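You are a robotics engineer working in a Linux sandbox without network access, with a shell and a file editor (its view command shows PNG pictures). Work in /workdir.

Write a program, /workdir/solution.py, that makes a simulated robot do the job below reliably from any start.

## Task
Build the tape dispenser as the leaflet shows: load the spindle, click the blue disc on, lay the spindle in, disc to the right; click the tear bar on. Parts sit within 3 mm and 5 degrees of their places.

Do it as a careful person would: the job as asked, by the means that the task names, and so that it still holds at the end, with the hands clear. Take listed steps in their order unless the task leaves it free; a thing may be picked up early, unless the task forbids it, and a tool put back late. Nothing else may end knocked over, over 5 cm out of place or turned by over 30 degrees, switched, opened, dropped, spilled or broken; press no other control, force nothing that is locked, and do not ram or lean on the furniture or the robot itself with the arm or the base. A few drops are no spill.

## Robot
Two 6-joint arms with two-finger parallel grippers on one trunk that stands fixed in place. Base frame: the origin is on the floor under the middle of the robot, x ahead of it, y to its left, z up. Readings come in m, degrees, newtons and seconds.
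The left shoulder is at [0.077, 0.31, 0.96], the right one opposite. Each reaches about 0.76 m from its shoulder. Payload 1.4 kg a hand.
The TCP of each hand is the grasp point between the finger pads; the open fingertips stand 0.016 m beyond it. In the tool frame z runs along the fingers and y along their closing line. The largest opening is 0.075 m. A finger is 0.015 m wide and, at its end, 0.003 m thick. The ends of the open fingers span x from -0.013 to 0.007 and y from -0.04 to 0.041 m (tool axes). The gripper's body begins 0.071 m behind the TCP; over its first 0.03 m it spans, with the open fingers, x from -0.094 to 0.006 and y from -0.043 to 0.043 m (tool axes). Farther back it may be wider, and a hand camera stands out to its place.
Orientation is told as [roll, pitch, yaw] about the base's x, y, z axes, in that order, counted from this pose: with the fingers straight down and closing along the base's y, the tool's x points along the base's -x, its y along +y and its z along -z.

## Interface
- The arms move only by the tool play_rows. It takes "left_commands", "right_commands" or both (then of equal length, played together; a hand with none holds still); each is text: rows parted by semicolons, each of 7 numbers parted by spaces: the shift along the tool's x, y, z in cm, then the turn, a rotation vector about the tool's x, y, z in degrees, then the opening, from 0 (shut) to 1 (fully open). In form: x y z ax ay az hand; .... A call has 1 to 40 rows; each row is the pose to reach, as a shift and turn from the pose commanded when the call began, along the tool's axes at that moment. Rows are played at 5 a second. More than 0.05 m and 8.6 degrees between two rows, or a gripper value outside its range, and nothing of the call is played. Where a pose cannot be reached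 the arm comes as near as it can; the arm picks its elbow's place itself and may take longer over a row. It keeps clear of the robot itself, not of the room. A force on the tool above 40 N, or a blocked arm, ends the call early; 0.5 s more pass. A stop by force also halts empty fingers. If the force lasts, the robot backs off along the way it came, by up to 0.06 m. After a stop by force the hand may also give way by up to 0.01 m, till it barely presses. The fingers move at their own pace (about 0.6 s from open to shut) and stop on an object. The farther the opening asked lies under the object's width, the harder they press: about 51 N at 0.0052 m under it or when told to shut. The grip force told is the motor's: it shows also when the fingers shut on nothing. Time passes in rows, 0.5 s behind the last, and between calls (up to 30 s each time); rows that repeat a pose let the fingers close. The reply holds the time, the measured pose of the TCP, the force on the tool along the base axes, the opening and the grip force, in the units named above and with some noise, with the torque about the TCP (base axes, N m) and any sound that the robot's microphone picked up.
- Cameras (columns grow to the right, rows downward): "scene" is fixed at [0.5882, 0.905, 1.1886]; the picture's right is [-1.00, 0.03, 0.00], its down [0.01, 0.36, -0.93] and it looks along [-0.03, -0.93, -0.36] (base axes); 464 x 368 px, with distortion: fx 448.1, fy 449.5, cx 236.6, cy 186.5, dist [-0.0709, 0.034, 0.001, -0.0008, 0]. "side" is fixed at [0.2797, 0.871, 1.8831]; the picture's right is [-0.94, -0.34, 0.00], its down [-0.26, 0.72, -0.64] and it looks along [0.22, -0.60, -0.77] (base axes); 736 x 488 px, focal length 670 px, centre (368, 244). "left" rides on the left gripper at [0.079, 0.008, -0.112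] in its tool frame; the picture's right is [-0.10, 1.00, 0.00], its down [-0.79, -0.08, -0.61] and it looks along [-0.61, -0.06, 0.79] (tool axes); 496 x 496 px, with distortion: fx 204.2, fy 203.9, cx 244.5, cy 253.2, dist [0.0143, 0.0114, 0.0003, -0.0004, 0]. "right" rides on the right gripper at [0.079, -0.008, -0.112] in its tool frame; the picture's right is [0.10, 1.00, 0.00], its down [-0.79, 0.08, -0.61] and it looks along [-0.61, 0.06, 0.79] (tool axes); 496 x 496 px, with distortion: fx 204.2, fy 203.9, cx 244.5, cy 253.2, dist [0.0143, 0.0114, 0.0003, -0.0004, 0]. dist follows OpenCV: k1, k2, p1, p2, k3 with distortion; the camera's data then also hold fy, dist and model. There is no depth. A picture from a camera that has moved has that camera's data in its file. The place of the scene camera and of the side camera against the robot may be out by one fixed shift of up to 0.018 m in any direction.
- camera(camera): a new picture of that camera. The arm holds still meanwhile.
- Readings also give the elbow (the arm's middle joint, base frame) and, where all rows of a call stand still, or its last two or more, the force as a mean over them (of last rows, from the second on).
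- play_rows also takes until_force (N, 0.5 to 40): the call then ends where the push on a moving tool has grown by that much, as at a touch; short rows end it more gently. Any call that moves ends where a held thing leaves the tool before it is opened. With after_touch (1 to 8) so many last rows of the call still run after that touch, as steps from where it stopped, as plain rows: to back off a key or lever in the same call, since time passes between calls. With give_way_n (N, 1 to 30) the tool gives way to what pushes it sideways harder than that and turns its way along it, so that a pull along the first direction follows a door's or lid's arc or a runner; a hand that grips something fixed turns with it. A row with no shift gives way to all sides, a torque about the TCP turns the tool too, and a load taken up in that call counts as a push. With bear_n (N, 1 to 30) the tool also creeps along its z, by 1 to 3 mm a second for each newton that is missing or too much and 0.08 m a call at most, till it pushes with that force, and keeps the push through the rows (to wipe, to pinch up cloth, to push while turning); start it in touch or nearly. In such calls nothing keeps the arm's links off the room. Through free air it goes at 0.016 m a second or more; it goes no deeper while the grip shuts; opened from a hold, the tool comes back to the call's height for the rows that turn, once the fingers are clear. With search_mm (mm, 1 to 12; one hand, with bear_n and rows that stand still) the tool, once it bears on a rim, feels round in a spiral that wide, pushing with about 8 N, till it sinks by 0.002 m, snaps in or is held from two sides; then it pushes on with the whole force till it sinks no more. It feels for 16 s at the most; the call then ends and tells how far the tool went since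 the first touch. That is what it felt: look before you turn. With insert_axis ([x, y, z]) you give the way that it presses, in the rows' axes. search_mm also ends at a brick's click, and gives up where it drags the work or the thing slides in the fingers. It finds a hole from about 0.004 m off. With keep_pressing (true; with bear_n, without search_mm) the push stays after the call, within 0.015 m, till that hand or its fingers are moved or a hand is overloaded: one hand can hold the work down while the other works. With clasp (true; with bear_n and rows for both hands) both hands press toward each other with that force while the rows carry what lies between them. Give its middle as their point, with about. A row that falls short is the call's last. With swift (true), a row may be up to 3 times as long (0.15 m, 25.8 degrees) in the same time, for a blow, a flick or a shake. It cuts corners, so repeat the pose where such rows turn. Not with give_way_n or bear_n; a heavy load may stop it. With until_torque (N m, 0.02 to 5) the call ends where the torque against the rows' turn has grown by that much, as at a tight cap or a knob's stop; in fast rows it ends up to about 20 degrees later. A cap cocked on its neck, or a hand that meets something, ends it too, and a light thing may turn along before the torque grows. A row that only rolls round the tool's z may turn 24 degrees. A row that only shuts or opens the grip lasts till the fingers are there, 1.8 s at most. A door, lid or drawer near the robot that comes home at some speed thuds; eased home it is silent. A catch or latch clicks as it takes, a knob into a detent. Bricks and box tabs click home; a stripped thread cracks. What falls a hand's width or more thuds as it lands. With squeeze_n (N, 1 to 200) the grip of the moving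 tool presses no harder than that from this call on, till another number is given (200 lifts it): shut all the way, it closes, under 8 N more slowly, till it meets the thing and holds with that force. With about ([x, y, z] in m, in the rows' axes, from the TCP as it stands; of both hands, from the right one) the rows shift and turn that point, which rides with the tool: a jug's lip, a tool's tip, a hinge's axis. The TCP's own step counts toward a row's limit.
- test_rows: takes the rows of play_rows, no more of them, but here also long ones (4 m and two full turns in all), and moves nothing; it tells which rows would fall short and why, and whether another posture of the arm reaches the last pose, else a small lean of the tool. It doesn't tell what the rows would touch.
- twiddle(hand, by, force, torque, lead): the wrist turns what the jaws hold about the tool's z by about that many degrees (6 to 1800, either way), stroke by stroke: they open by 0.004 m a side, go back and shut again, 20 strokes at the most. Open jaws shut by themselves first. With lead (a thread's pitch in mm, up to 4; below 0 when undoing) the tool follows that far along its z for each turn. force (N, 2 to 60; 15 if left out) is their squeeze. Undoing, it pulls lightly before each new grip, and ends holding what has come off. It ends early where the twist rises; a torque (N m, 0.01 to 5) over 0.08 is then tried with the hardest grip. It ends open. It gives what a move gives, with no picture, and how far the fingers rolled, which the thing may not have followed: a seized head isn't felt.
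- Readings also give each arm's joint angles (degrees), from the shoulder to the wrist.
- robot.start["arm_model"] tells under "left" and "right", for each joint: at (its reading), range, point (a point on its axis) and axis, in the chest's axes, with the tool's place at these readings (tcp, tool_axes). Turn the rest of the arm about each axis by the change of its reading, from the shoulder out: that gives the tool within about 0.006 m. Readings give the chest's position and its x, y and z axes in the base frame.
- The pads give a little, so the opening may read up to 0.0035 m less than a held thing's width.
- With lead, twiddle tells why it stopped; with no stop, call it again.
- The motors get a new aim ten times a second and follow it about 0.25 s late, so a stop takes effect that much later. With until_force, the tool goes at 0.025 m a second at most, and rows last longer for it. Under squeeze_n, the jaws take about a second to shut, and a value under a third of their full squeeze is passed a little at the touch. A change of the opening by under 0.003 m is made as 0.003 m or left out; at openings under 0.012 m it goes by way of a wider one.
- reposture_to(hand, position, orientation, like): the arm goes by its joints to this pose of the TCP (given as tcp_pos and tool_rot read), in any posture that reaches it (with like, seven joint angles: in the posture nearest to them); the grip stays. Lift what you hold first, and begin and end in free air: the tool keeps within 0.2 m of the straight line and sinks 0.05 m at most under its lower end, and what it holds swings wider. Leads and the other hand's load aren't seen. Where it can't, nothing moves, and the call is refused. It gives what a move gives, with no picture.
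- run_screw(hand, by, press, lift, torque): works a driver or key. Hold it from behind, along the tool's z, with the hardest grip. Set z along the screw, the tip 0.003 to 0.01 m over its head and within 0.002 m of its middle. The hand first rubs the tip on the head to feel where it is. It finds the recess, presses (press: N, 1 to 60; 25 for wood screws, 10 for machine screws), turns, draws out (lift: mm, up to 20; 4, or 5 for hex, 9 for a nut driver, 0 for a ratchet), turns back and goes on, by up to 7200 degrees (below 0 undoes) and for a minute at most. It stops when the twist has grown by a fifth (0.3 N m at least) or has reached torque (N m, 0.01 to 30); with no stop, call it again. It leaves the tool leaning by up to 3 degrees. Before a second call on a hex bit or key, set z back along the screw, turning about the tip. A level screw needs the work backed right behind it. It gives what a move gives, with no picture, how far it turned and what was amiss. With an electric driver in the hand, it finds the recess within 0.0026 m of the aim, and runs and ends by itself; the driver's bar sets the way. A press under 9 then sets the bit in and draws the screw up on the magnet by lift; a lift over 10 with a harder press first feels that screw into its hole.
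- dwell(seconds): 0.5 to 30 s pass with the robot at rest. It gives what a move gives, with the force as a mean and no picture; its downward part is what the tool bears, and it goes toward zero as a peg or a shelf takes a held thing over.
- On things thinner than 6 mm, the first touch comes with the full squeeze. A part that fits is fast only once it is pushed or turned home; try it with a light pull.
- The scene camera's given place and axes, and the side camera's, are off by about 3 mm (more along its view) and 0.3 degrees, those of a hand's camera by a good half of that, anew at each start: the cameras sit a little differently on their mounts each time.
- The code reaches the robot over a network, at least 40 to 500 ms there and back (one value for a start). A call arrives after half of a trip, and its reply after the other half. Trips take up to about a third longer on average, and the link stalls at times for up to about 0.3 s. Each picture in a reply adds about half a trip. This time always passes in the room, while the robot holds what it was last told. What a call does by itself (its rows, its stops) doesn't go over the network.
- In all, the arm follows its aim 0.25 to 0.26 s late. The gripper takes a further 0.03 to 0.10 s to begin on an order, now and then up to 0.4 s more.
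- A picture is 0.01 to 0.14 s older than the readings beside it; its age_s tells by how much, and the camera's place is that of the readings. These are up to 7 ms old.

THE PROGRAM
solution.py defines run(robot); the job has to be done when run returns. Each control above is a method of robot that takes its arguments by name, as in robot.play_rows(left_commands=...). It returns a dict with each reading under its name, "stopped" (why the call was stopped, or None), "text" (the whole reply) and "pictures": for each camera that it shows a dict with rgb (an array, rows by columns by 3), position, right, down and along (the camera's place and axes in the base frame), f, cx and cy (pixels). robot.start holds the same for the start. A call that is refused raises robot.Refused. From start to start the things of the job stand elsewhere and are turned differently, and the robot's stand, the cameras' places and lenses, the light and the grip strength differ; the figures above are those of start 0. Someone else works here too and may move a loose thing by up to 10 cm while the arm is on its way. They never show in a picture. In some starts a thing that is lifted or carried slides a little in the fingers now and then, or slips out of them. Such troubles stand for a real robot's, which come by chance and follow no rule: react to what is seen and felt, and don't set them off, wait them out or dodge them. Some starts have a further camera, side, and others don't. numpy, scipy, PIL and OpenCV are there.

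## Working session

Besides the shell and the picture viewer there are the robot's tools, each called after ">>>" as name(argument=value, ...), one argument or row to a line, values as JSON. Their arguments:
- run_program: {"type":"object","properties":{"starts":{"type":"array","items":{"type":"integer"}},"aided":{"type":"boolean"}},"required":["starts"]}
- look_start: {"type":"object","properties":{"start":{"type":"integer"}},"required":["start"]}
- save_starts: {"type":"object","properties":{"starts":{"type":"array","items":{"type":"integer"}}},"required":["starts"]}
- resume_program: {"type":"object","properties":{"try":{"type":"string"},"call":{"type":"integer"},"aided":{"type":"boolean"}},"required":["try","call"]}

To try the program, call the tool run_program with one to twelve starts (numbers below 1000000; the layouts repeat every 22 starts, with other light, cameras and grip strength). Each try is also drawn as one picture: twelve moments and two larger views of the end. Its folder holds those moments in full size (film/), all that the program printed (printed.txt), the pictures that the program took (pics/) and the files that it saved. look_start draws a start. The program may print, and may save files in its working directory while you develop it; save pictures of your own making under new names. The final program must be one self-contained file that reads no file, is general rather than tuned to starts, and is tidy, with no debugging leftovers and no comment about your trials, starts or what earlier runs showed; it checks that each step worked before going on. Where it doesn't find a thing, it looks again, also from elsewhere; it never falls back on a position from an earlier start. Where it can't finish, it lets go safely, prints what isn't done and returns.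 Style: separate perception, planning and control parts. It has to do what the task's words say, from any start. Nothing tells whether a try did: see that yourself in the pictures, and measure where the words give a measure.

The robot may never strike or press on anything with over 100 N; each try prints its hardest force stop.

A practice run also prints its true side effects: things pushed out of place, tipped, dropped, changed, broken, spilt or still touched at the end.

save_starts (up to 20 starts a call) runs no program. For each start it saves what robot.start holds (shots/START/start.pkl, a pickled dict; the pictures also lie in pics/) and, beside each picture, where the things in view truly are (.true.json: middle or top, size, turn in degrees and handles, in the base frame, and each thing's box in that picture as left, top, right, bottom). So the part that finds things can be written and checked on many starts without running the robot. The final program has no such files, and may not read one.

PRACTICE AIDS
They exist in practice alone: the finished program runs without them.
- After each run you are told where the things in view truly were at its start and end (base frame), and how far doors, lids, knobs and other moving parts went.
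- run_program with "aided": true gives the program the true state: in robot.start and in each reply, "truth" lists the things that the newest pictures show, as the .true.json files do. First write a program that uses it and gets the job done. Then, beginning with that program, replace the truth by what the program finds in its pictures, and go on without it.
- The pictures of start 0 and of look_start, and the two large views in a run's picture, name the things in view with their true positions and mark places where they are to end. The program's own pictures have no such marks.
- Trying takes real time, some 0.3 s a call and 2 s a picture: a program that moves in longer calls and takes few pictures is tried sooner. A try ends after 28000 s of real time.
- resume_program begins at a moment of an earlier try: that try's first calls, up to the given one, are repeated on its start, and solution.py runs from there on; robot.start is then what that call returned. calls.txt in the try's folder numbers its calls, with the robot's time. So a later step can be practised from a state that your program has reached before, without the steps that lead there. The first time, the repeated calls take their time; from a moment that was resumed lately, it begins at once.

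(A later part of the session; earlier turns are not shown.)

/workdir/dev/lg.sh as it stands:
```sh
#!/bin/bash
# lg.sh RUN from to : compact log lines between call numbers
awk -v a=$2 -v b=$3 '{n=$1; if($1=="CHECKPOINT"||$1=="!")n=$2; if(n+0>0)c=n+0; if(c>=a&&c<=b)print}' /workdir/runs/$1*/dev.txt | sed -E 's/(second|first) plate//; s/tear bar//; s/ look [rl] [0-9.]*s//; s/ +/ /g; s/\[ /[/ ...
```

```bash
cd /workdir; cat src/g_arm.py src/h_hands.py
```

```text
# ======================================================================================
# Control
# ======================================================================================

class Setback(Exception):
    """A step didn't go as planned; the job takes stock and tries again."""


class Arm:
    """Moves one arm by its joints, allowing for their friction and their softness."""

    STIFFNESS = np.array([250, 320, 400, 15, 17, 15])  # N m per radian
    # How far each joint rests behind its command after turning backward, and forward. Refined while working.
    LAG = np.array([[-0.25, -0.35, 0.0, -0.5, -0.6, -0.6], [0.25, 0.1, 0.55, 0.55, 0.6, 0.8]]) * DEG
    ROW_SHIFT, ROW_TURN, ROWS_PER_CALL = 0.04, 6 * DEG, 26
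    PUSHES, HARDEST = (10, 18, 25, 31, 37, 43, 49, 55), 35

    def __init__(self, robot, scene, side):
        self.robot, self.scene, self.side, self.kinematics = robot, scene, side, scene.kinematics[side]
        self.take(robot.start)
        self.command, self.command_known = self.angles, False
        self.opening, self.lag, self.preload, self.clicks = FULL_OPENING, self.LAG.copy(), np.zeros(6), 0
        self.hold = NO_HOLD

    @property
    def pose(self):
        return self.scene.pose(self.side)

    def take(self, reply):
        self.reading = read_pose(reply, self.side)
        self.angles = self.scene.read_arm(self.side, self.reading)
        self.force = np.array(reply.get(self.side + "_mean force", reply[self.side + "_contact_force"]))
        self.width = self.scene.opening[self.side] = reply[self.side + "_opening"]
        self.scene.flex(self.side, max(self.force[2] - 1.5, 0))

    def listen(self, reply):
        self.clicks += any(sound in str(reply.get("heard")) for sound in ("snap", "click"))

    def synchronise(self):
        """Rows count from the commanded pose, which a stop leaves unknown. This sets it anew, in free air."""
        if not self.command_known:
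            position, command = self.reading[:3, 3], self.kinematics.solve(self.reading)
            orientation = Rotation.from_matrix(self.reading[:3, :3] @ DOWN).as_euler("xyz", degrees=True)
            try:
                self.take(self.robot.reposture_to(hand=self.side, position=position.tolist(), orientation=orientation.tolist()))
            except self.robot.Refused:
                return
            self.command, self.command_known = command, True

    def play(self, commands, **options):
        for first in range(0, len(commands), self.ROWS_PER_CALL):
            part = np.array(commands[first:first + self.ROWS_PER_CALL])
            twists = twist_of(inverse(self.kinematics.forward(self.command)) @ self.kinematics.forward(part))
            rows = np.c_[twists[:, :3] * 100, twists[:, 3:] / DEG, np.full(len(part), self.opening / FULL_OPENING)]
            text = ";".join(" ".join(f"{value:.4f}" for value in row) for row in rows)
            reply = self.robot.play_rows(**{self.side + "_commands": text}, **options)
            self.take(reply)
            self.command = part[-1]
            self.listen(reply)
            if reply["stopped"]:
                raise self.halted(reply["stopped"])

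    def halted(self, why):
        """Where the arm is halted, the robot takes that place as its command."""
        self.command, self.command_known, self.preload = self.angles, False, np.zeros(6)
        return Setback(f"the {self.side} arm was halted: {why}")

    def timed(self, corners, pace):
        """One set of joint angles per row along the corners, starting and ending gently."""
        fine = np.concatenate([np.linspace(a, b, 20, endpoint=False) for a, b in zip(corners, corners[1:])] + [corners[-1:]])
        poses = self.kinematics.forward(fine)
        steps = twist_of(inverse(poses[:-1]) @ poses[1:])
        shifts, turns = np.linalg.norm(steps[:, :3], axis=1), np.linalg.norm(steps[:, 3:], axis=1)
        way = np.r_[0, np.cumsum(np.maximum(shifts / self.ROW_SHIFT, turns / self.ROW_TURN) + 1e-9)]
        time = np.linspace(0, 1, 3 + int(1.5 * way[-1] / pace))
        return np.stack([np.interp(way[-1] * time**2 * (3 - 2 * time), way, joint) for joint in fine.T], 1)

    def give(self, angles, force, point=ZERO):
        """How far the joints yield while a point that rides on the tool pushes with this force (base axes)."""
        return force @ self.kinematics.jacobian(angles, apply(self.kinematics.forward(angles), point))[:3] / self.STIFFNESS

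    def move(self, corners, pace=1.0, push=ZERO):
        """Goes through these joint angles, and ends pushing with that force."""
        path = self.timed(np.array([self.angles, *corners]), pace)
        preload = self.give(path[-1], push)
        rows = max(len(path), 2 + int(np.abs(preload - self.preload).max() / (1.5 * DEG)))
        path = np.stack([np.interp(np.linspace(0, len(path) - 1, rows), np.arange(len(path)), joint) for joint in path.T], 1)
        offset, commands = self.command - self.angles - self.preload, []
        for before, angles, extra in zip(path, path[1:], np.linspace(self.preload, preload, rows)[1:]):
            offset = np.clip(offset + 8 * (angles - before), *self.lag)
            commands.append(angles + offset + extra)
        self.preload = preload
        lead_in = np.linspace(self.command, commands[0], 2 + int(np.abs(commands[0] - self.command).max() / (1.5 * DEG)))
        self.play([*lead_in[1:-1], *commands, *commands[-1:] * 2])
        return np.isclose(offset, self.lag)

    def glide(self, corners, pace=1.0):
        """A move through free air; where it ends tells more about the joints' lag."""
        in_use = self.move(corners, pace)
        ends = self.kinematics.forward(np.array([corners[-1], self.angles]))
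        if differ(*ends, 0.03, 9):
            raise self.halted("it doesn't get there")
        self.command_known &= not differ(*ends, 0.01, 3)
        error = np.clip(corners[-1] - self.angles, -DEG, DEG)
        self.lag = np.clip(self.lag + (0.25 + 0.35 * in_use) * error * in_use.any(0), -3 * DEG, 3 * DEG)
        self.lag.sort(0)

    def line(self, tool):
        """Joint angles along the straight way to a pose."""
        start = self.scene.hand_at(self.side, self.angles)
        angles = self.scene.angles_for(self.side, start @ pose_of(np.linspace(0, twist_of(inverse(start) @ tool), 5)[1:]))
        if self.kinematics.margin(angles).min() < min(-5, self.kinematics.margin(self.angles)):
            raise Setback(f"out of the {self.side} arm's reach")
        return angles

    def miss(self, tool):
        """How far the hand is from a pose, in base axes: its shift and its turn."""
        return (twist_of(inverse(self.pose) @ tool).reshape(2, 3) @ self.pose[:3, :3].T).ravel()

    def settle(self, tool, within=(1.5 * MM, 2.5 * MM), tries=4, pace=0.4):
        """Goes straight to a pose and corrects till it is met, sideways and in height."""
        for _ in range(tries):
            self.glide(self.line(tool), pace)
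            miss = self.miss(tool)
            if np.linalg.norm(miss[:2]) < within[0] and abs(miss[2]) < within[1] and np.linalg.norm(miss[3:]) < DEG:
                break

    def straddle(self, tool, room):
        """Runs the open fingers in by short steps, anew from farther back if they stray too far for the room they have."""
        for _ in range(4):
            for back in (15 * MM, 8 * MM):
                self.glide(self.line(tool @ shift(z=-back)), 0.25)
                if abs((inverse(self.pose) @ tool)[1, 3]) > 0.6 * room:
                    break
            else:
                return self.settle(tool, tries=3, pace=0.25)
            self.glide(self.line(tool @ shift(z=-0.035)), 0.25)
        raise Setback(f"the {self.side} hand doesn't get in line")

    def relax(self):
        self.move([self.angles])

    def press(self, tool):
        """Pushes down at this pose, harder and harder till something clicks, and steers against drifting off."""
        clicks, aim = self.clicks, tool
        for force in self.PUSHES:
            if self.clicks == clicks and self.force[2] < self.HARDEST:
                self.move(self.line(aim)[-1:], 0.1, push=-force * Z)
                aim = shift(*np.clip(0.7 * self.miss(tool)[:2], -3 * MM, 3 * MM)) @ aim

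    def grip(self, opening):
        self.opening = opening
        self.play([self.command] * 5)


class Fitting:
    """Works a held thing into its seat by sight and touch. Offsets count from its place, along the parent's axes."""

    STEP, CLOSE, TRIES = 6 * MM, 1.5 * MM, 10
    TOUCH, THRUST = 3.5, 1.3  # newtons

    def __init__(self, hands, arm, name, seat, goal, end):
        self.hands, self.arm, self.scene = hands, arm, arm.scene
        self.name, self.seat, self.goal, self.end = name, seat, goal, end
        # The point of the thing that leads, how far it is kept aside, and how the thing leans about it.
        self.point, self.aside, self.lean = apply(goal, seat.middle), ZERO, pose()
        self.tight = np.array([X, Y])

    def tool(self, height):
        local = pose(p=self.point + self.aside + height * Z) @ self.lean @ pose(p=-self.point) @ self.goal
        return self.scene.pose(self.seat.parent) @ local @ self.scene.relative(self.arm.side, self.name)

    def offset(self):
        return apply(self.scene.relative(self.name, self.seat.parent) @ inverse(self.goal), self.point) - self.point

    def height(self):
        return self.offset()[2]

    def look(self):
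        self.hands.confirm(self.arm, self.seat.parent)

    def go(self, height, pace=0.1, push=ZERO):
        """Takes the thing to that height, where its leading point may push sideways with some force."""
        arm, tool, parent = self.arm, self.tool(height), self.scene.pose(self.seat.parent)
        path, point = arm.line(tool), apply(inverse(tool) @ parent, self.point + height * Z)
        arm.move(path + np.linspace(0, arm.give(path[-1], parent[:3, :3] @ push, point), len(path) + 1)[1:], pace)

    def aim(self, height):
        """Holds the thing at that height and corrects till it is seen to be in line."""
        for _ in range(3):
            self.arm.settle(self.tool(height), (self.seat.within, 2.5 * MM), tries=2)
            self.look()
            if np.linalg.norm(self.tight @ (self.offset() - self.aside)) < max(self.seat.within, MM):
                break

    def descend(self, bottom):
        """Lowers the thing step by step till it is there, or till even a full step brings it no lower."""
        floor = bottom - self.CLOSE
        while (before := self.height()) > bottom + self.CLOSE:
            self.go(max(floor, before - self.STEP))
            if self.arm.force[2] > self.TOUCH or not bottom + self.CLOSE < self.height() < before - self.CLOSE:
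                self.look()
                if self.height() > max(before - self.CLOSE, bottom + self.CLOSE):
                    if floor < before - self.STEP or self.arm.force[2] > 2 * self.TOUCH:
                        return False
                    floor = -FAR
        return True

    def sink(self, bottom):
        """Each time the thing is held up, lifts it off and tries again a little farther from the first aim."""
        aside, height = self.aside, self.seat.depth
        for k in range(self.TRIES):
            zigzag, spiral = [1.3 * (-1) ** k * (k // 2)], np.sqrt(max(k - 1, 0)) * np.array([np.cos(2.4 * k), np.sin(2.4 * k)])
            self.aside = aside + self.seat.within * np.dot(zigzag if len(self.tight) == 1 else spiral, self.tight)
            self.aim(height + 3.5 * MM)
            if self.descend(bottom):
                return
            height = self.height()
            self.go(height + 3 * MM)
        raise Setback(f"the {self.name} doesn't go in")

    def dip(self, entry):
        """Leans the thing so that one end leads."""
        self.point, self.aside, self.tight = self.point + self.end, -entry.inset * unit(self.end), np.cross(Z, unit(self.end))[None]
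        self.lean = turn(self.tight[0], entry.lean)

    def straighten(self, entry, bottom):
        """With the leading end in, slides it against the seat's end and rights the thing there.

        If the trailing end lands on the rim, the thing is pushed on under light pressure till that end drops in.
        """
        first, lean, push = self.height(), twist_of(self.lean), self.THRUST * np.sign(entry.inset) * unit(self.end)
        self.aside = self.offset() @ self.tight.T @ self.tight
        for share in (1, 0.65, 0.3, 0):
            self.lean = pose_of(share * lean)
            for effort in (1, 1.9):
                self.go(max(np.clip(first, self.height() - 4 * MM, self.height() - MM), bottom), 0.15, effort * push)
                if self.height() < first + self.CLOSE:
                    break
        self.point, self.aside, self.tight = apply(self.goal, self.seat.middle), ZERO, np.array([X, Y])
        self.look()

    def insert(self):
        """Takes the thing as far down as the fingers can go, which depends on how deep it sits in them."""
        seat, tools = self.seat, self.goal @ np.array([self.arm.hold.grip.tool, self.scene.relative(self.arm.side, self.name)])
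        bottom = seat.short + (seat.parent == "spindle") * (tools[0, 2, 3] - tools[1, 2, 3])
        enough = max(seat.enough, bottom)
        if seat.entry:
            scale = (1, 0.7, 1.3)[self.hands.jams[self.name] % 3]
            entry = seat.entry._replace(lean=scale * seat.entry.lean, bite=scale * seat.entry.bite)
            self.dip(entry)
            self.sink(seat.depth - entry.bite)
            self.straighten(entry, bottom)
        else:
            self.sink(enough)
        if not self.descend(bottom) and self.height() > enough + self.CLOSE:
            self.hands.jams[self.name] += 1
            raise Setback(f"the {self.name} sticks on its way in")


class Hands:
    """The skills of both arms: looking, picking up, carrying, letting go and pressing down."""

    # Places of the left hand, as x, y, z, pitch and inward yaw; the right hand's are mirrored.
    PARK = (0.24, 0.45, 1.05, -20, 25)
    LOOKOUTS = ((0.26, 0.22, 1.07, -25, 0), (0.40, 0.12, 1.02, -12, 10), (0.40, 0.36, 1.0, -20, 65), (0.25, 0.26, 1.0, 0, 0))

    def __init__(self, robot):
        self.robot, self.scene = robot, Scene(robot.start)
        self.planner = Planner(self.scene)
        self.arms = {side: Arm(robot, self.scene, side) for side in SIDES}
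        self.missed, self.origins, self.jams, self.searches = set(), {}, Counter(), 0

    def held(self, arm):
        """What is in the fingers, then all that rides on it."""
        return sorted(self.scene.riders(arm.side), key=lambda name: len(self.scene.ancestors(name)))

    def hold(self, arm):
        """How the arm holds its load: as planned, unless the thing has slid far."""
        tool, grip = self.scene.relative(arm.side, self.held(arm)[0]), arm.hold.grip
        if differ(grip.tool, tool, 6 * MM, 10):
            arm.hold = Hold(0, arm.side, grip._replace(tool=tool))
        return arm.hold._replace(cost=0)

    def look(self, arm, *wanted, options=()):
        reply, load = self.robot.camera(camera=arm.side), self.held(arm)[:1]
        arm.listen(reply)
        for name in load:
            self.scene.recall(name, arm.side)
        look = Look(self.scene, reply["pictures"][arm.side], arm.side).update(wanted, [*self.wobble(wanted), *options])
        for name in load:
            self.scene.note_slip(name, arm.side)
        self.missed = (self.missed - look.seen) | (look.missed & set(wanted))
        return look

    def wobble(self, wanted):
        """Options for a look at the standing spindle, which rocks. It may have dropped home, and so may its rings."""
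        scene, loaded = self.scene, self.scene.riders("spindle")
        if scene.nodes["spindle"].parent != "roll board" or not set(wanted) & set(loaded):
            return []
        height = misfit(scene, "spindle", SEATS["socket"])[0][2]
        poses = shift(z=[0, -height] if height > 5 * MM else [0]) @ scene.nodes["spindle"].local
        options = [("spindle", poses, spread(0.6, 0.7), 1.2)]
        hanging = [name for name in RINGS if name in loaded and not seated(scene, name, SEATS[name])]
        return options + [(name, [scene.nodes[name].local, SEATS[name].local], spread(0.7, 1.5)) for name in hanging]

    def confirm(self, arm, name):
        """Looks whether the thing is still about where the plan has it."""
        scene, before = self.scene, self.scene.relative(name, "table")
        for link in ([name] + scene.ancestors(name))[-2:-1]:
            scene.unsettle(link, 0.7, 0.4)
        if name in self.look(arm, *KINDS.keys() & {name}).missed:
            raise Setback(f"the {name} isn't where it was")
        if differ(before, scene.relative(name, "table"), 0.015, 15):
            raise Setback(f"the {name} has moved")

    def travel(self, arm, goal, opening=None):
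        """Takes the arm to these joint angles, round all that is in the way, and on the way sets the empty fingers."""
        arm.synchronise()
        keep = opening is None or self.held(arm)
        corners = self.planner.route(arm.side, arm.angles, goal, (arm.width, arm.width if keep else opening), self.held(arm))
        for k in range(1, len(corners)):
            if not keep and k >= len(corners) - 2:
                arm.opening = opening
            if not np.allclose(corners[k - 1], corners[k]):
                arm.glide(corners[k:k + 1])

    def station(self, arm, place):
        x, y, z, pitch, yaw = place
        goal = arm.kinematics.solve(tool_pose((x, SIGN[arm.side] * y, z), (0, pitch, -SIGN[arm.side] * yaw)))
        if np.abs(goal - arm.angles).max() > 3 * DEG:
            self.travel(arm, goal, FULL_OPENING)

    def use(self, side):
        """Parks the other arm and gives this one."""
        self.station(self.arms[SIDES[side == "left"]], self.PARK)
        return self.arms[side]

    def survey(self, wanted, views=1, first=0):
        """Looks from one place after another, from that many at least, till all these things have been seen."""
        missing, stops = set(wanted), deque(product(self.LOOKOUTS, SIDES))
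        stops.rotate(-first)
        for count, (place, side) in enumerate(stops, 1):
            arm = self.use(side)
            self.station(arm, place)
            missing -= self.look(arm, *wanted).seen
            missing |= self.missed & set(wanted)
            if not missing and count >= views:
                return
        self.scene.found -= missing & self.missed
        raise Setback("can't see the " + ", ".join(sorted(missing)))

    def close_up(self, name):
        """Takes a near look at the thing, or at the place where it was last. Unless it is plainly there, it counts as lost."""
        scene, point = self.scene, apply(self.scene.pose(name), KINDS[name].shape.middle)
        if view := self.planner.viewing(np.minimum(point, (FAR, FAR, TABLE_HEIGHT + 0.07))):
            arm = self.use(view[0])
            self.travel(arm, scene.angles_for(arm.side, view[1]), FULL_OPENING)
            if not self.look(arm, name).sure(name) and scene.nodes[name].parent == "table" and name not in FIXTURES:
                scene.found.discard(name)

    def search(self, lost):
        """Looks for these things where they were last, then everywhere, each time beginning elsewhere."""
        for name in sorted(lost & {*self.scene.known(), *self.origins}):
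            self.close_up(name)
        if lost := lost & (KINDS.keys() - self.scene.known() | self.missed):
            self.searches += 1
            self.survey(lost, first=3 * self.searches)

    def pick(self, name, hold):
        scene, grip, arm = self.scene, hold.grip, self.use(hold.side)
        self.travel(arm, scene.angles_for(arm.side, scene.pose(name) @ grip.tool @ shift(z=-STAND_OFF)), FULL_OPENING)
        self.confirm(arm, name)
        arm.opening = grip.opening
        arm.glide(arm.line(scene.pose(name) @ grip.tool @ shift(z=-0.024)), 0.25)
        self.confirm(arm, name)
        arm.straddle(scene.pose(name) @ grip.tool, (grip.opening - grip.width) / 2)
        arm.grip(0)
        if not -3.5 * MM < arm.width - grip.width < 2.5 * MM:
            raise Setback(f"the fingers didn't close on the {name}")
        self.origins[name] = Seat("table", scene.relative(name, "table"), 0.04, MM, 4 * MM)
        scene.grasp(name, arm.side, grip.tool)
        arm.hold = hold
        self.look(arm)
        arm.move(arm.line(shift(z=LIFT) @ arm.pose), pace=0.3)
        self.look(arm)
        return arm

    def hover(self, arm, seat):
        """Brings the held thing over its seat."""
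        name = self.held(arm)[0]
        cost, goal, end = self.planner.placing(name, self.hold(arm), seat)
        if cost == np.inf:
            raise Setback(f"the {name} can't be put there as it is held")
        fitting = Fitting(self, arm, name, seat, goal, end)
        self.travel(arm, self.scene.angles_for(arm.side, fitting.tool(seat.depth + HOVER)))
        fitting.look()
        if name in BLIND_SLIDES and seat.entry:
            self.cross_check(arm)
        return fitting

    def cross_check(self, arm):
        """The other hand looks from the side whether the held thing has slid in a way that its own camera can't see."""
        scene, name, other = self.scene, self.held(arm)[0], self.arms[SIDES[arm.side == "left"]]
        if not self.held(other) and (tool := self.planner.side_view(other.side, name)) is not None:
            self.travel(other, scene.angles_for(other.side, tool), FULL_OPENING)
            slid = scene.nodes[name].local @ shift(z=np.array([0, -8, -16]) * MM)
            if name not in self.look(other, options=[(name, slid, BLIND_SLIDES[name])]).missed:
                scene.note_slip(name, arm.side, 2.5, 3)
            scene.recall(name, arm.side)
            self.station(other, self.PARK)

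    def put_down_plan(self, arm):
        """The hold and the place for getting rid of the arm's load; if need be, it goes back where it came from."""
        name = self.held(arm)[0]
        hold, place = self.planner.stopover(name, [self.hold(arm)])
        return (hold, place) if place else (self.hold(arm), self.origins[name])

    def let_go(self, arm):
        arm.relax()
        arm.grip(min(arm.width + 0.012, FULL_OPENING))
        arm.move(arm.line(arm.pose @ shift(z=-STAND_OFF)), pace=0.3)

    def release(self, fitting):
        offset, _, goal = misfit(self.scene, fitting.name, fitting.seat)
        self.scene.attach(fitting.name, fitting.seat.parent)
        self.let_go(fitting.arm)
        self.inspect(fitting.arm, fitting.name, fitting.seat, goal, offset[2])

    def inspect(self, arm, name, seat, goal, height):
        """Looks how far the thing has gone down from that height; a ring may also hang askew on the drum."""
        scene, deviation = self.scene, spread((0.7, 0.7, 3), (3, 3, 1))
        poses = shift(z=np.arange(0, max(height, 0) + 4 * MM, 6 * MM)) @ goal
        if name in RINGS and seat.parent == "spindle":
            askew = turn(turn(Z, [0, 90, 180, 270])[:, :3, 0], 14 if name == "spacer" else 5)
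            poses = np.r_[poses, (poses[2::2, None] @ askew).reshape(-1, 4, 4)]
            for below in RINGS[:RINGS.index(name)]:
                scene.put(below, "spindle", SEATS[below].local, spread(0.5, 0.5))
        scene.put(name, seat.parent, goal, deviation)
        look = self.look(arm, name, options=[(name, poses, deviation)])
        if name in look.missed or not entered(scene, name, seat):
            scene.attach(name, "table")
        elif scene.built_in(name) and seated(scene, name, seat):
            scene.put(name, seat.parent, goal, spread(0.5, 0.5 if seat.parent == "spindle" else 1))

    def tap(self, name, seat, click):
        """Presses the highest side of a thing down into its seat with the shut fingertips."""
        scene, point = self.scene, np.multiply(TAP_POINTS[name], MM)
        offset, _, goal = misfit(scene, name, seat)
        points, homes = (apply(scene.pose(seat.parent) @ T @ KINDS[name].symmetry, point)
                         for T in (scene.relative(name, seat.parent), goal))
        top = points[points[:, 2].argmax()]
        home = homes[np.linalg.norm(homes - top + offset[2] * Z, axis=1).argmin()]
        hold, drop = self.planner.tapping(name, home), max(top[2] - home[2], 0)
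        if hold.side is None or hold.cost == np.inf:
            raise Setback(f"no arm can get at the {name}")
        arm, tool = self.use(hold.side), scene.relative(name, seat.parent) @ hold.grip.tool

        def above(height):
            return shift(z=height) @ scene.pose(seat.parent) @ tool

        self.travel(arm, scene.angles_for(arm.side, above(drop + HOVER)), 0)
        self.confirm(arm, seat.parent)
        arm.settle(above(drop + 6 * MM), (MM, 2.5 * MM))
        for height in np.linspace(drop, -MM, 2 + int(drop / Fitting.STEP)):
            if arm.force[2] < 18:
                arm.move(arm.line(above(height)), 0.15)
        if click:
            arm.press(above(-MM))
        arm.move(arm.line(above(drop + HOVER)), 0.3)
        self.inspect(arm, name, seat, goal, offset[2])

    def recover(self):
        """After a setback: sees what is still in the fingers and takes the hands out of the work."""
        for arm in self.arms.values():
            self.planner.troubles[arm.side].append(arm.angles)
            for name in self.held(arm)[:1]:
                arm.grip(0)
                if arm.width < 2 * MM:
                    self.scene.attach(name, "table")
                    self.scene.found.discard(name)
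            if arm.pose[2, 3] < TABLE_HEIGHT + 0.19 and self.held(arm):
                arm.move([self.planner.raised(arm.side, arm.angles, arm.reading[2, 3] + LIFT)], pace=0.3)
            elif arm.pose[2, 3] < TABLE_HEIGHT + 0.19:
                arm.grip(min(max(arm.opening, arm.width + 0.012), FULL_OPENING))
                arm.move(arm.line(arm.pose @ shift(z=-STAND_OFF)), pace=0.3)
```

```bash
cd /workdir; cat src/i_job.py
```

```text
# Each step by its seat: what it is, and the parts that may go there.
STEPS = {
    "socket": ("stand the spindle in its socket", ("spindle",)),
    "left slot": ("stand a side plate in the left slot", PLATES),
    "right slot": ("stand a side plate in the right slot", PLATES),
    "red roll": ("put the red roll on the spindle", ("red roll",)),
    "spacer": ("put the spacer on the spindle", ("spacer",)),
    "yellow roll": ("put the yellow roll on the spindle", ("yellow roll",)),
    "boss": ("click the blue disc on", ("disc",)),
    "notches": ("lay the spindle in, disc to the right", ("spindle",)),
    "ridge": ("click the tear bar on", ("tear bar",)),
}
CLICKING = ("boss", "ridge")


class Job:
    """Always works at the first step that the scene shows to be undone."""

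    ATTEMPTS, TAPS = 12, 3

    def __init__(self, robot):
        self.robot, self.hands = robot, Hands(robot)
        self.scene, self.planner = self.hands.scene, self.hands.planner
        self.clicked, self.attempts, self.taps = set(), Counter(), Counter()

    def occupant(self, step):
        """The part that has entered the step's seat, if any."""
        scene, seat = self.scene, SEATS[step]
        for name in STEPS[step][1]:
            if name in scene.found - self.hands.missed and scene.nodes[name].parent not in SIDES and entered(scene, name, seat):
                if scene.nodes[name].parent != seat.parent:
                    scene.attach(name, seat.parent)
                return name
        return None

    def done(self, step):
        seat = SEATS[step]
        if step in CLICKING:
            return step in self.clicked
        if "boss" in self.clicked and seat.parent in ("spindle", "roll board"):
            return True
        if (name := self.occupant(step)) is None:
            return False
        left_to_next = abs(misfit(self.scene, name, seat)[0][2]) < seat.loose or name in RINGS and self.taps[name] == self.TAPS
        return left_to_next or seated(self.scene, name, seat)

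    def undone(self):
        return [step for step in STEPS if not self.done(step)]

    def bar_goes_first(self):
        """Whether the tear bar has to be set on its ridge now, since the laid-in spindle would wall that in."""
        waiting = self.scene.nodes["spindle"].parent in ("table", "roll board") and not self.occupant("ridge")
        return waiting and self.planner.walled_in("tear bar", SEATS["ridge"], "spindle", SEATS["notches"])

    def advance(self, step):
        """Does the next thing that the step needs."""
        if step == "notches" and self.bar_goes_first():
            self.work("ridge", click=False)
        else:
            self.work(step, step in CLICKING)

    def work(self, step, click):
        hands, seat = self.hands, SEATS[step]
        lost = {seat.parent, *STEPS[step][1]} & (KINDS.keys() - self.scene.known() | hands.missed)
        name = self.occupant(step)
        if lost:
            hands.search(lost)
        elif name in TAP_POINTS and self.taps[name] < self.TAPS:
            self.taps[name] += 1
            with self.listening(step, name):
                hands.tap(name, seat, click)
        elif STEPS[step][1] is PLATES and self.occupant("notches"):
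            raise Setback("the spindle lies on the plates")
        else:
            self.bring(step, click)

    @contextmanager
    def listening(self, step, name):
        """Notes whether the thing clicks into the step's seat meanwhile; if so, it is known to be home."""
        before = sum(arm.clicks for arm in self.hands.arms.values())
        try:
            yield
        finally:
            if step in CLICKING and sum(arm.clicks for arm in self.hands.arms.values()) > before:
                self.clicked.add(step)
                self.scene.put(name, SEATS[step].parent, misfit(self.scene, name, SEATS[step])[2], spread(0.3, 0.3))

    def plan(self, step):
        """Which part to take, how, and where to: into the step's seat or to a stopover."""
        hands, names, plans = self.hands, set(STEPS[step][1]), []
        spare = [SEATS["right slot"]] if step == "left slot" and not self.occupant("right slot") else []
        if step == "right slot":
            names.discard(self.occupant("left slot"))
        loads = {hands.held(arm)[0]: arm for arm in hands.arms.values() if hands.held(arm)}
        for name in sorted(names & {self.occupant(step)} or names & set(loads) or names):
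            family = GRIPS["reel" if step == "notches" else name]
            holds = [hands.hold(loads[name])] if name in loads else self.planner.pickings(name, family)
            plans.append((name, *self.planner.transfer(name, family, SEATS[step], holds, spare)))
        name, hold, place = min(plans, key=lambda plan: plan[1].cost)
        for other in loads:
            if other != name or hold is NO_HOLD:
                return other, *hands.put_down_plan(loads[other])
        return name, hold, place

    def bring(self, step, click):
        hands, (name, hold, place) = self.hands, self.plan(step)
        self.taps[name] = 0
        if hold is NO_HOLD:
            self.scene.unsettle(name, 2, 4)
            hands.close_up(name)
            raise Setback(f"found no way to take the {name}")
        arm = hands.arms[hold.side] if hands.held(hands.arms[hold.side]) else hands.pick(name, hold)
        fitting, clicks = hands.hover(hands.use(arm.side), place), arm.clicks
        try:
            with self.listening(step, name):
                fitting.insert()
                if click and place is SEATS[step] and arm.clicks == clicks:
                    with suppress(Setback):
                        arm.press(fitting.tool(-MM))
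        except Setback:
            if step not in self.clicked:
                raise
        if step in self.clicked:
            hands.let_go(arm)
        elif fitting.height() < fitting.seat.depth:
            hands.release(fitting)
        else:
            raise Setback(f"the {name} doesn't click")

    def attempt(self, action, *arguments):
        """Runs an action; if it meets a setback, says so and frees the hands."""
        try:
            action(*arguments)
        except (Setback, self.robot.Refused) as setback:
            print("Setback:", setback)
            with suppress(Setback, self.robot.Refused):
                self.hands.recover()

    def build(self):
        while (undone := self.undone()) and self.attempts[undone[0]] < self.ATTEMPTS:
            self.attempts[undone[0]] += 1
            self.attempt(self.advance, undone[0])

    def clear(self, arm):
        """Puts down what the arm still holds and parks it."""
        hands = self.hands
        if hands.held(arm):
            fitting = hands.hover(hands.use(arm.side), hands.put_down_plan(arm)[1])
            fitting.insert()
            hands.release(fitting)
        hands.station(arm, hands.PARK)

    def run(self):
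        self.attempt(self.hands.survey, KINDS, 6)
        self.attempt(self.hands.close_up, "tear bar")
        self.build()
        if not self.undone():
            self.attempt(self.hands.survey, ("base", "spindle", "tear bar", *PLATES), 2)
            self.build()
        for arm in 2 * list(self.hands.arms.values()):
            self.attempt(self.clear, arm)
        undone = [STEPS[step][0] for step in self.undone()]
        print("Not done: " + "; ".join(undone) if undone else "The tape dispenser is built.")


def run(robot):
    Job(robot).run()
```

```bash
cd /workdir/dev; export OMP_NUM_THREADS=1 OPENBLAS_NUM_THREADS=1; ./lg.sh 050_start1022 140 210 120; cat ../runs/050_start1022/printed.txt | cut -c1-120; cat show.py; rm -f ../v/a.png;  ls ../runs/050_start1022/looks | grep pkl | tr '\n' ' ' | tail -c 300
```

```text
140 go 10.0 off [9.6 1.3 13.4] rot [0.3 -11.9 -0.2] F [-4.8 -2.6 3.5]
141 base 236/0.80 40/0.82 te [18.3 -2.5 -13.3] low 772 tilt 106/13
141 seen off [10.7 1.1 13.4] rot [0.4 -12.9 -0.4] F [-4.8 -2.6 3.5]
142 go 7.4 off [10. 2. 13.3] rot [0.5 -12.1 -0.2] F [-3.5 -2.2 7. ]
143 base 236/0.79 41/0.84 te [18.5 -2.7 -13.9] low 772 tilt 104/12
143 seen off [10.7 1.2 13.3] rot [0.6 -11.9 -0.2] F [-3.5 -2.2 7. ]
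144 go 16.3 off [4.7 -1.1 15.2] rot [0. -10.9 0.1] F [-0.4 0.1 -2.2]
147 base 230/0.81 40/0.82 te [18.4 -2.7 -14.8] low 776 tilt 103/11
147 seen off [5.3 -1.3 16.4] rot [-0. -10.9 -0. ] F [-4.2 -2.1 -1. ]
150 base 232/0.81 43/0.83 te [18.4 -2.8 -14.3] low 776 tilt 103/11
150 seen off [5.4 -0.1 16.8] rot [0.1 -10.9 -0. ] F [-1.3 -1.1 -1.6]
151 go 10.8 off [3. 0.3 12. ] rot [-0.2 -10.8 0.1] F [-5.7 -3.5 2. ]
152 base 232/0.79 41/0.82 te [17.8 -3.1 -14.8] low 772 tilt 103/11
152 seen off [3.2 0.7 13.2] rot [-0.3 -11.3 -0.1] F [-5.7 -3.5 2. ]
153 go 10.0 off [4.1 1.1 12.2] rot [-0. -11.1 -0. ] F [-6.8 -3. 0.6]
154 base 234/0.80 42/0.85 te [18.7 -2.6 -14.6] low 772 tilt 103/11
154 seen off [3.7 1.3 13.3] rot [-0.1 -10.7 0. ] F [-6.8 -3. 0.6]
 ! 155 {'stopped': 'stopped in row 6 (right hand): the held thing left the tool; the commanded pose is now the measured 
155 go 7.3 off [5.6 2. 12.3] rot [0.4 -11.2 0.3] F [1.6 1.1 7.1]
SETBACK the right arm was halted: stopped in row 6 (right hand): the held thing left the tool; the commanded pose is now
CHECKPOINT 158 STEP right slot #2 t=512s
161 
163 60/0.67 te [13.8 0.3 -16. ] low 772 tilt 99/8
CHECKPOINT 163 STEP right slot #3 t=526s
165 base 277/0.58 
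172 107/0.44 te [16.8 -10.3 -18.5] low 772 tilt 99/9
INSPECT [0.8 0.5 19.4] 9
CHECKPOINT 172 STEP right slot #4 t=544s
176 base 323/0.64 
184 105/0.44 te [16.5 -10.3 -19.1] low 772 tilt 99/8
INSPECT [0.8 0.7 20.1] 9
CHECKPOINT 184 STEP right slot #5 t=562s
188 base 323/0.63 
196 108/0.46 te [16.7 -11.7 -24.4] low 772 tilt 99/10
INSPECT [0.9 0.7 25.7] 10
CHECKPOINT 196 STEP right slot #6 t=581s
PLAN left cost 3.1 pitch 35 w 8 
201 93/0.47 te [16.7 -8.5 -21. ] low 772 tilt 99/8
203 95/0.40 te [17.2 -7.5 -20.7] low 772 tilt 99/6
SETBACK the fingers didn't close on the 
END t=622s
Setback: the right arm was halted: stopped in row 10 (right hand): the held thing left the tool; the commanded pose is n
Setback: the second plate has moved
Setback: the right arm was halted: stopped in row 6 (right hand): the held thing left the tool; the commanded pose is no
Setback: the fingers didn't close on the second plate
Not done: stand a side plate in the right slot; put the red roll on the spindle; put the spacer on the spindle; put the 
# show.py RUN half scale cols n1 n2 ...   (n with r = raw, n@name = centred on thing)
from dl import *
R=rundir(sys.argv[1]); half=int(sys.argv[2]); s=float(sys.argv[3]); cols=int(sys.argv[4]); ims=[]
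for a in sys.argv[5:]:
    a,_,at=a.partition('@'); raw=a.endswith('r'); n=int(a.rstrip('r'))
    before,p,side,wanted,sc,tr=load(f'{R}/looks/{n:03d}.pkl'); v=View(p,side,sc); fit=Fit(sc,v)
    if at:
        at,*loc=at.split(','); nm=[k for k in KINDS if at in k][0]; c=v.project(apply(sc.relative(nm,v.camera),np.array(loc,float)*MM if loc else KINDS[nm].shape.middle))
    else: c=v.project(apply(sc.relative(side,v.camera),np.array([0,0,0.04])))
    x,y=np.clip(c-half,0,496-2*half).astype(int); box=(x,y,x+2*half,y+2*half)
    ims.append(label(np.clip(crop(v.rgb,box,s)*1.2,0,255).astype('u1'),a) if raw else overlay(fit,box,s,a,1.2))
save('a',grid(ims,cols))
pkl 076.pkl 078.pkl 083.pkl 085.pkl 089.pkl 091.pkl 095.pkl 097.pkl 100.pkl 105.pkl 107.pkl 111.pkl 115.pkl 119.pkl 121.pkl 126.pkl 128.pkl 130.pkl 132.pkl 136.pkl 139.pkl 141.pkl 143.pkl 147.pkl 150.pkl 152.pkl 154.pkl 161.pkl 163.pkl 165.pkl 172.pkl 176.pkl 184.pkl 188.pkl 196.pkl 201.pkl 203.pkl 
```

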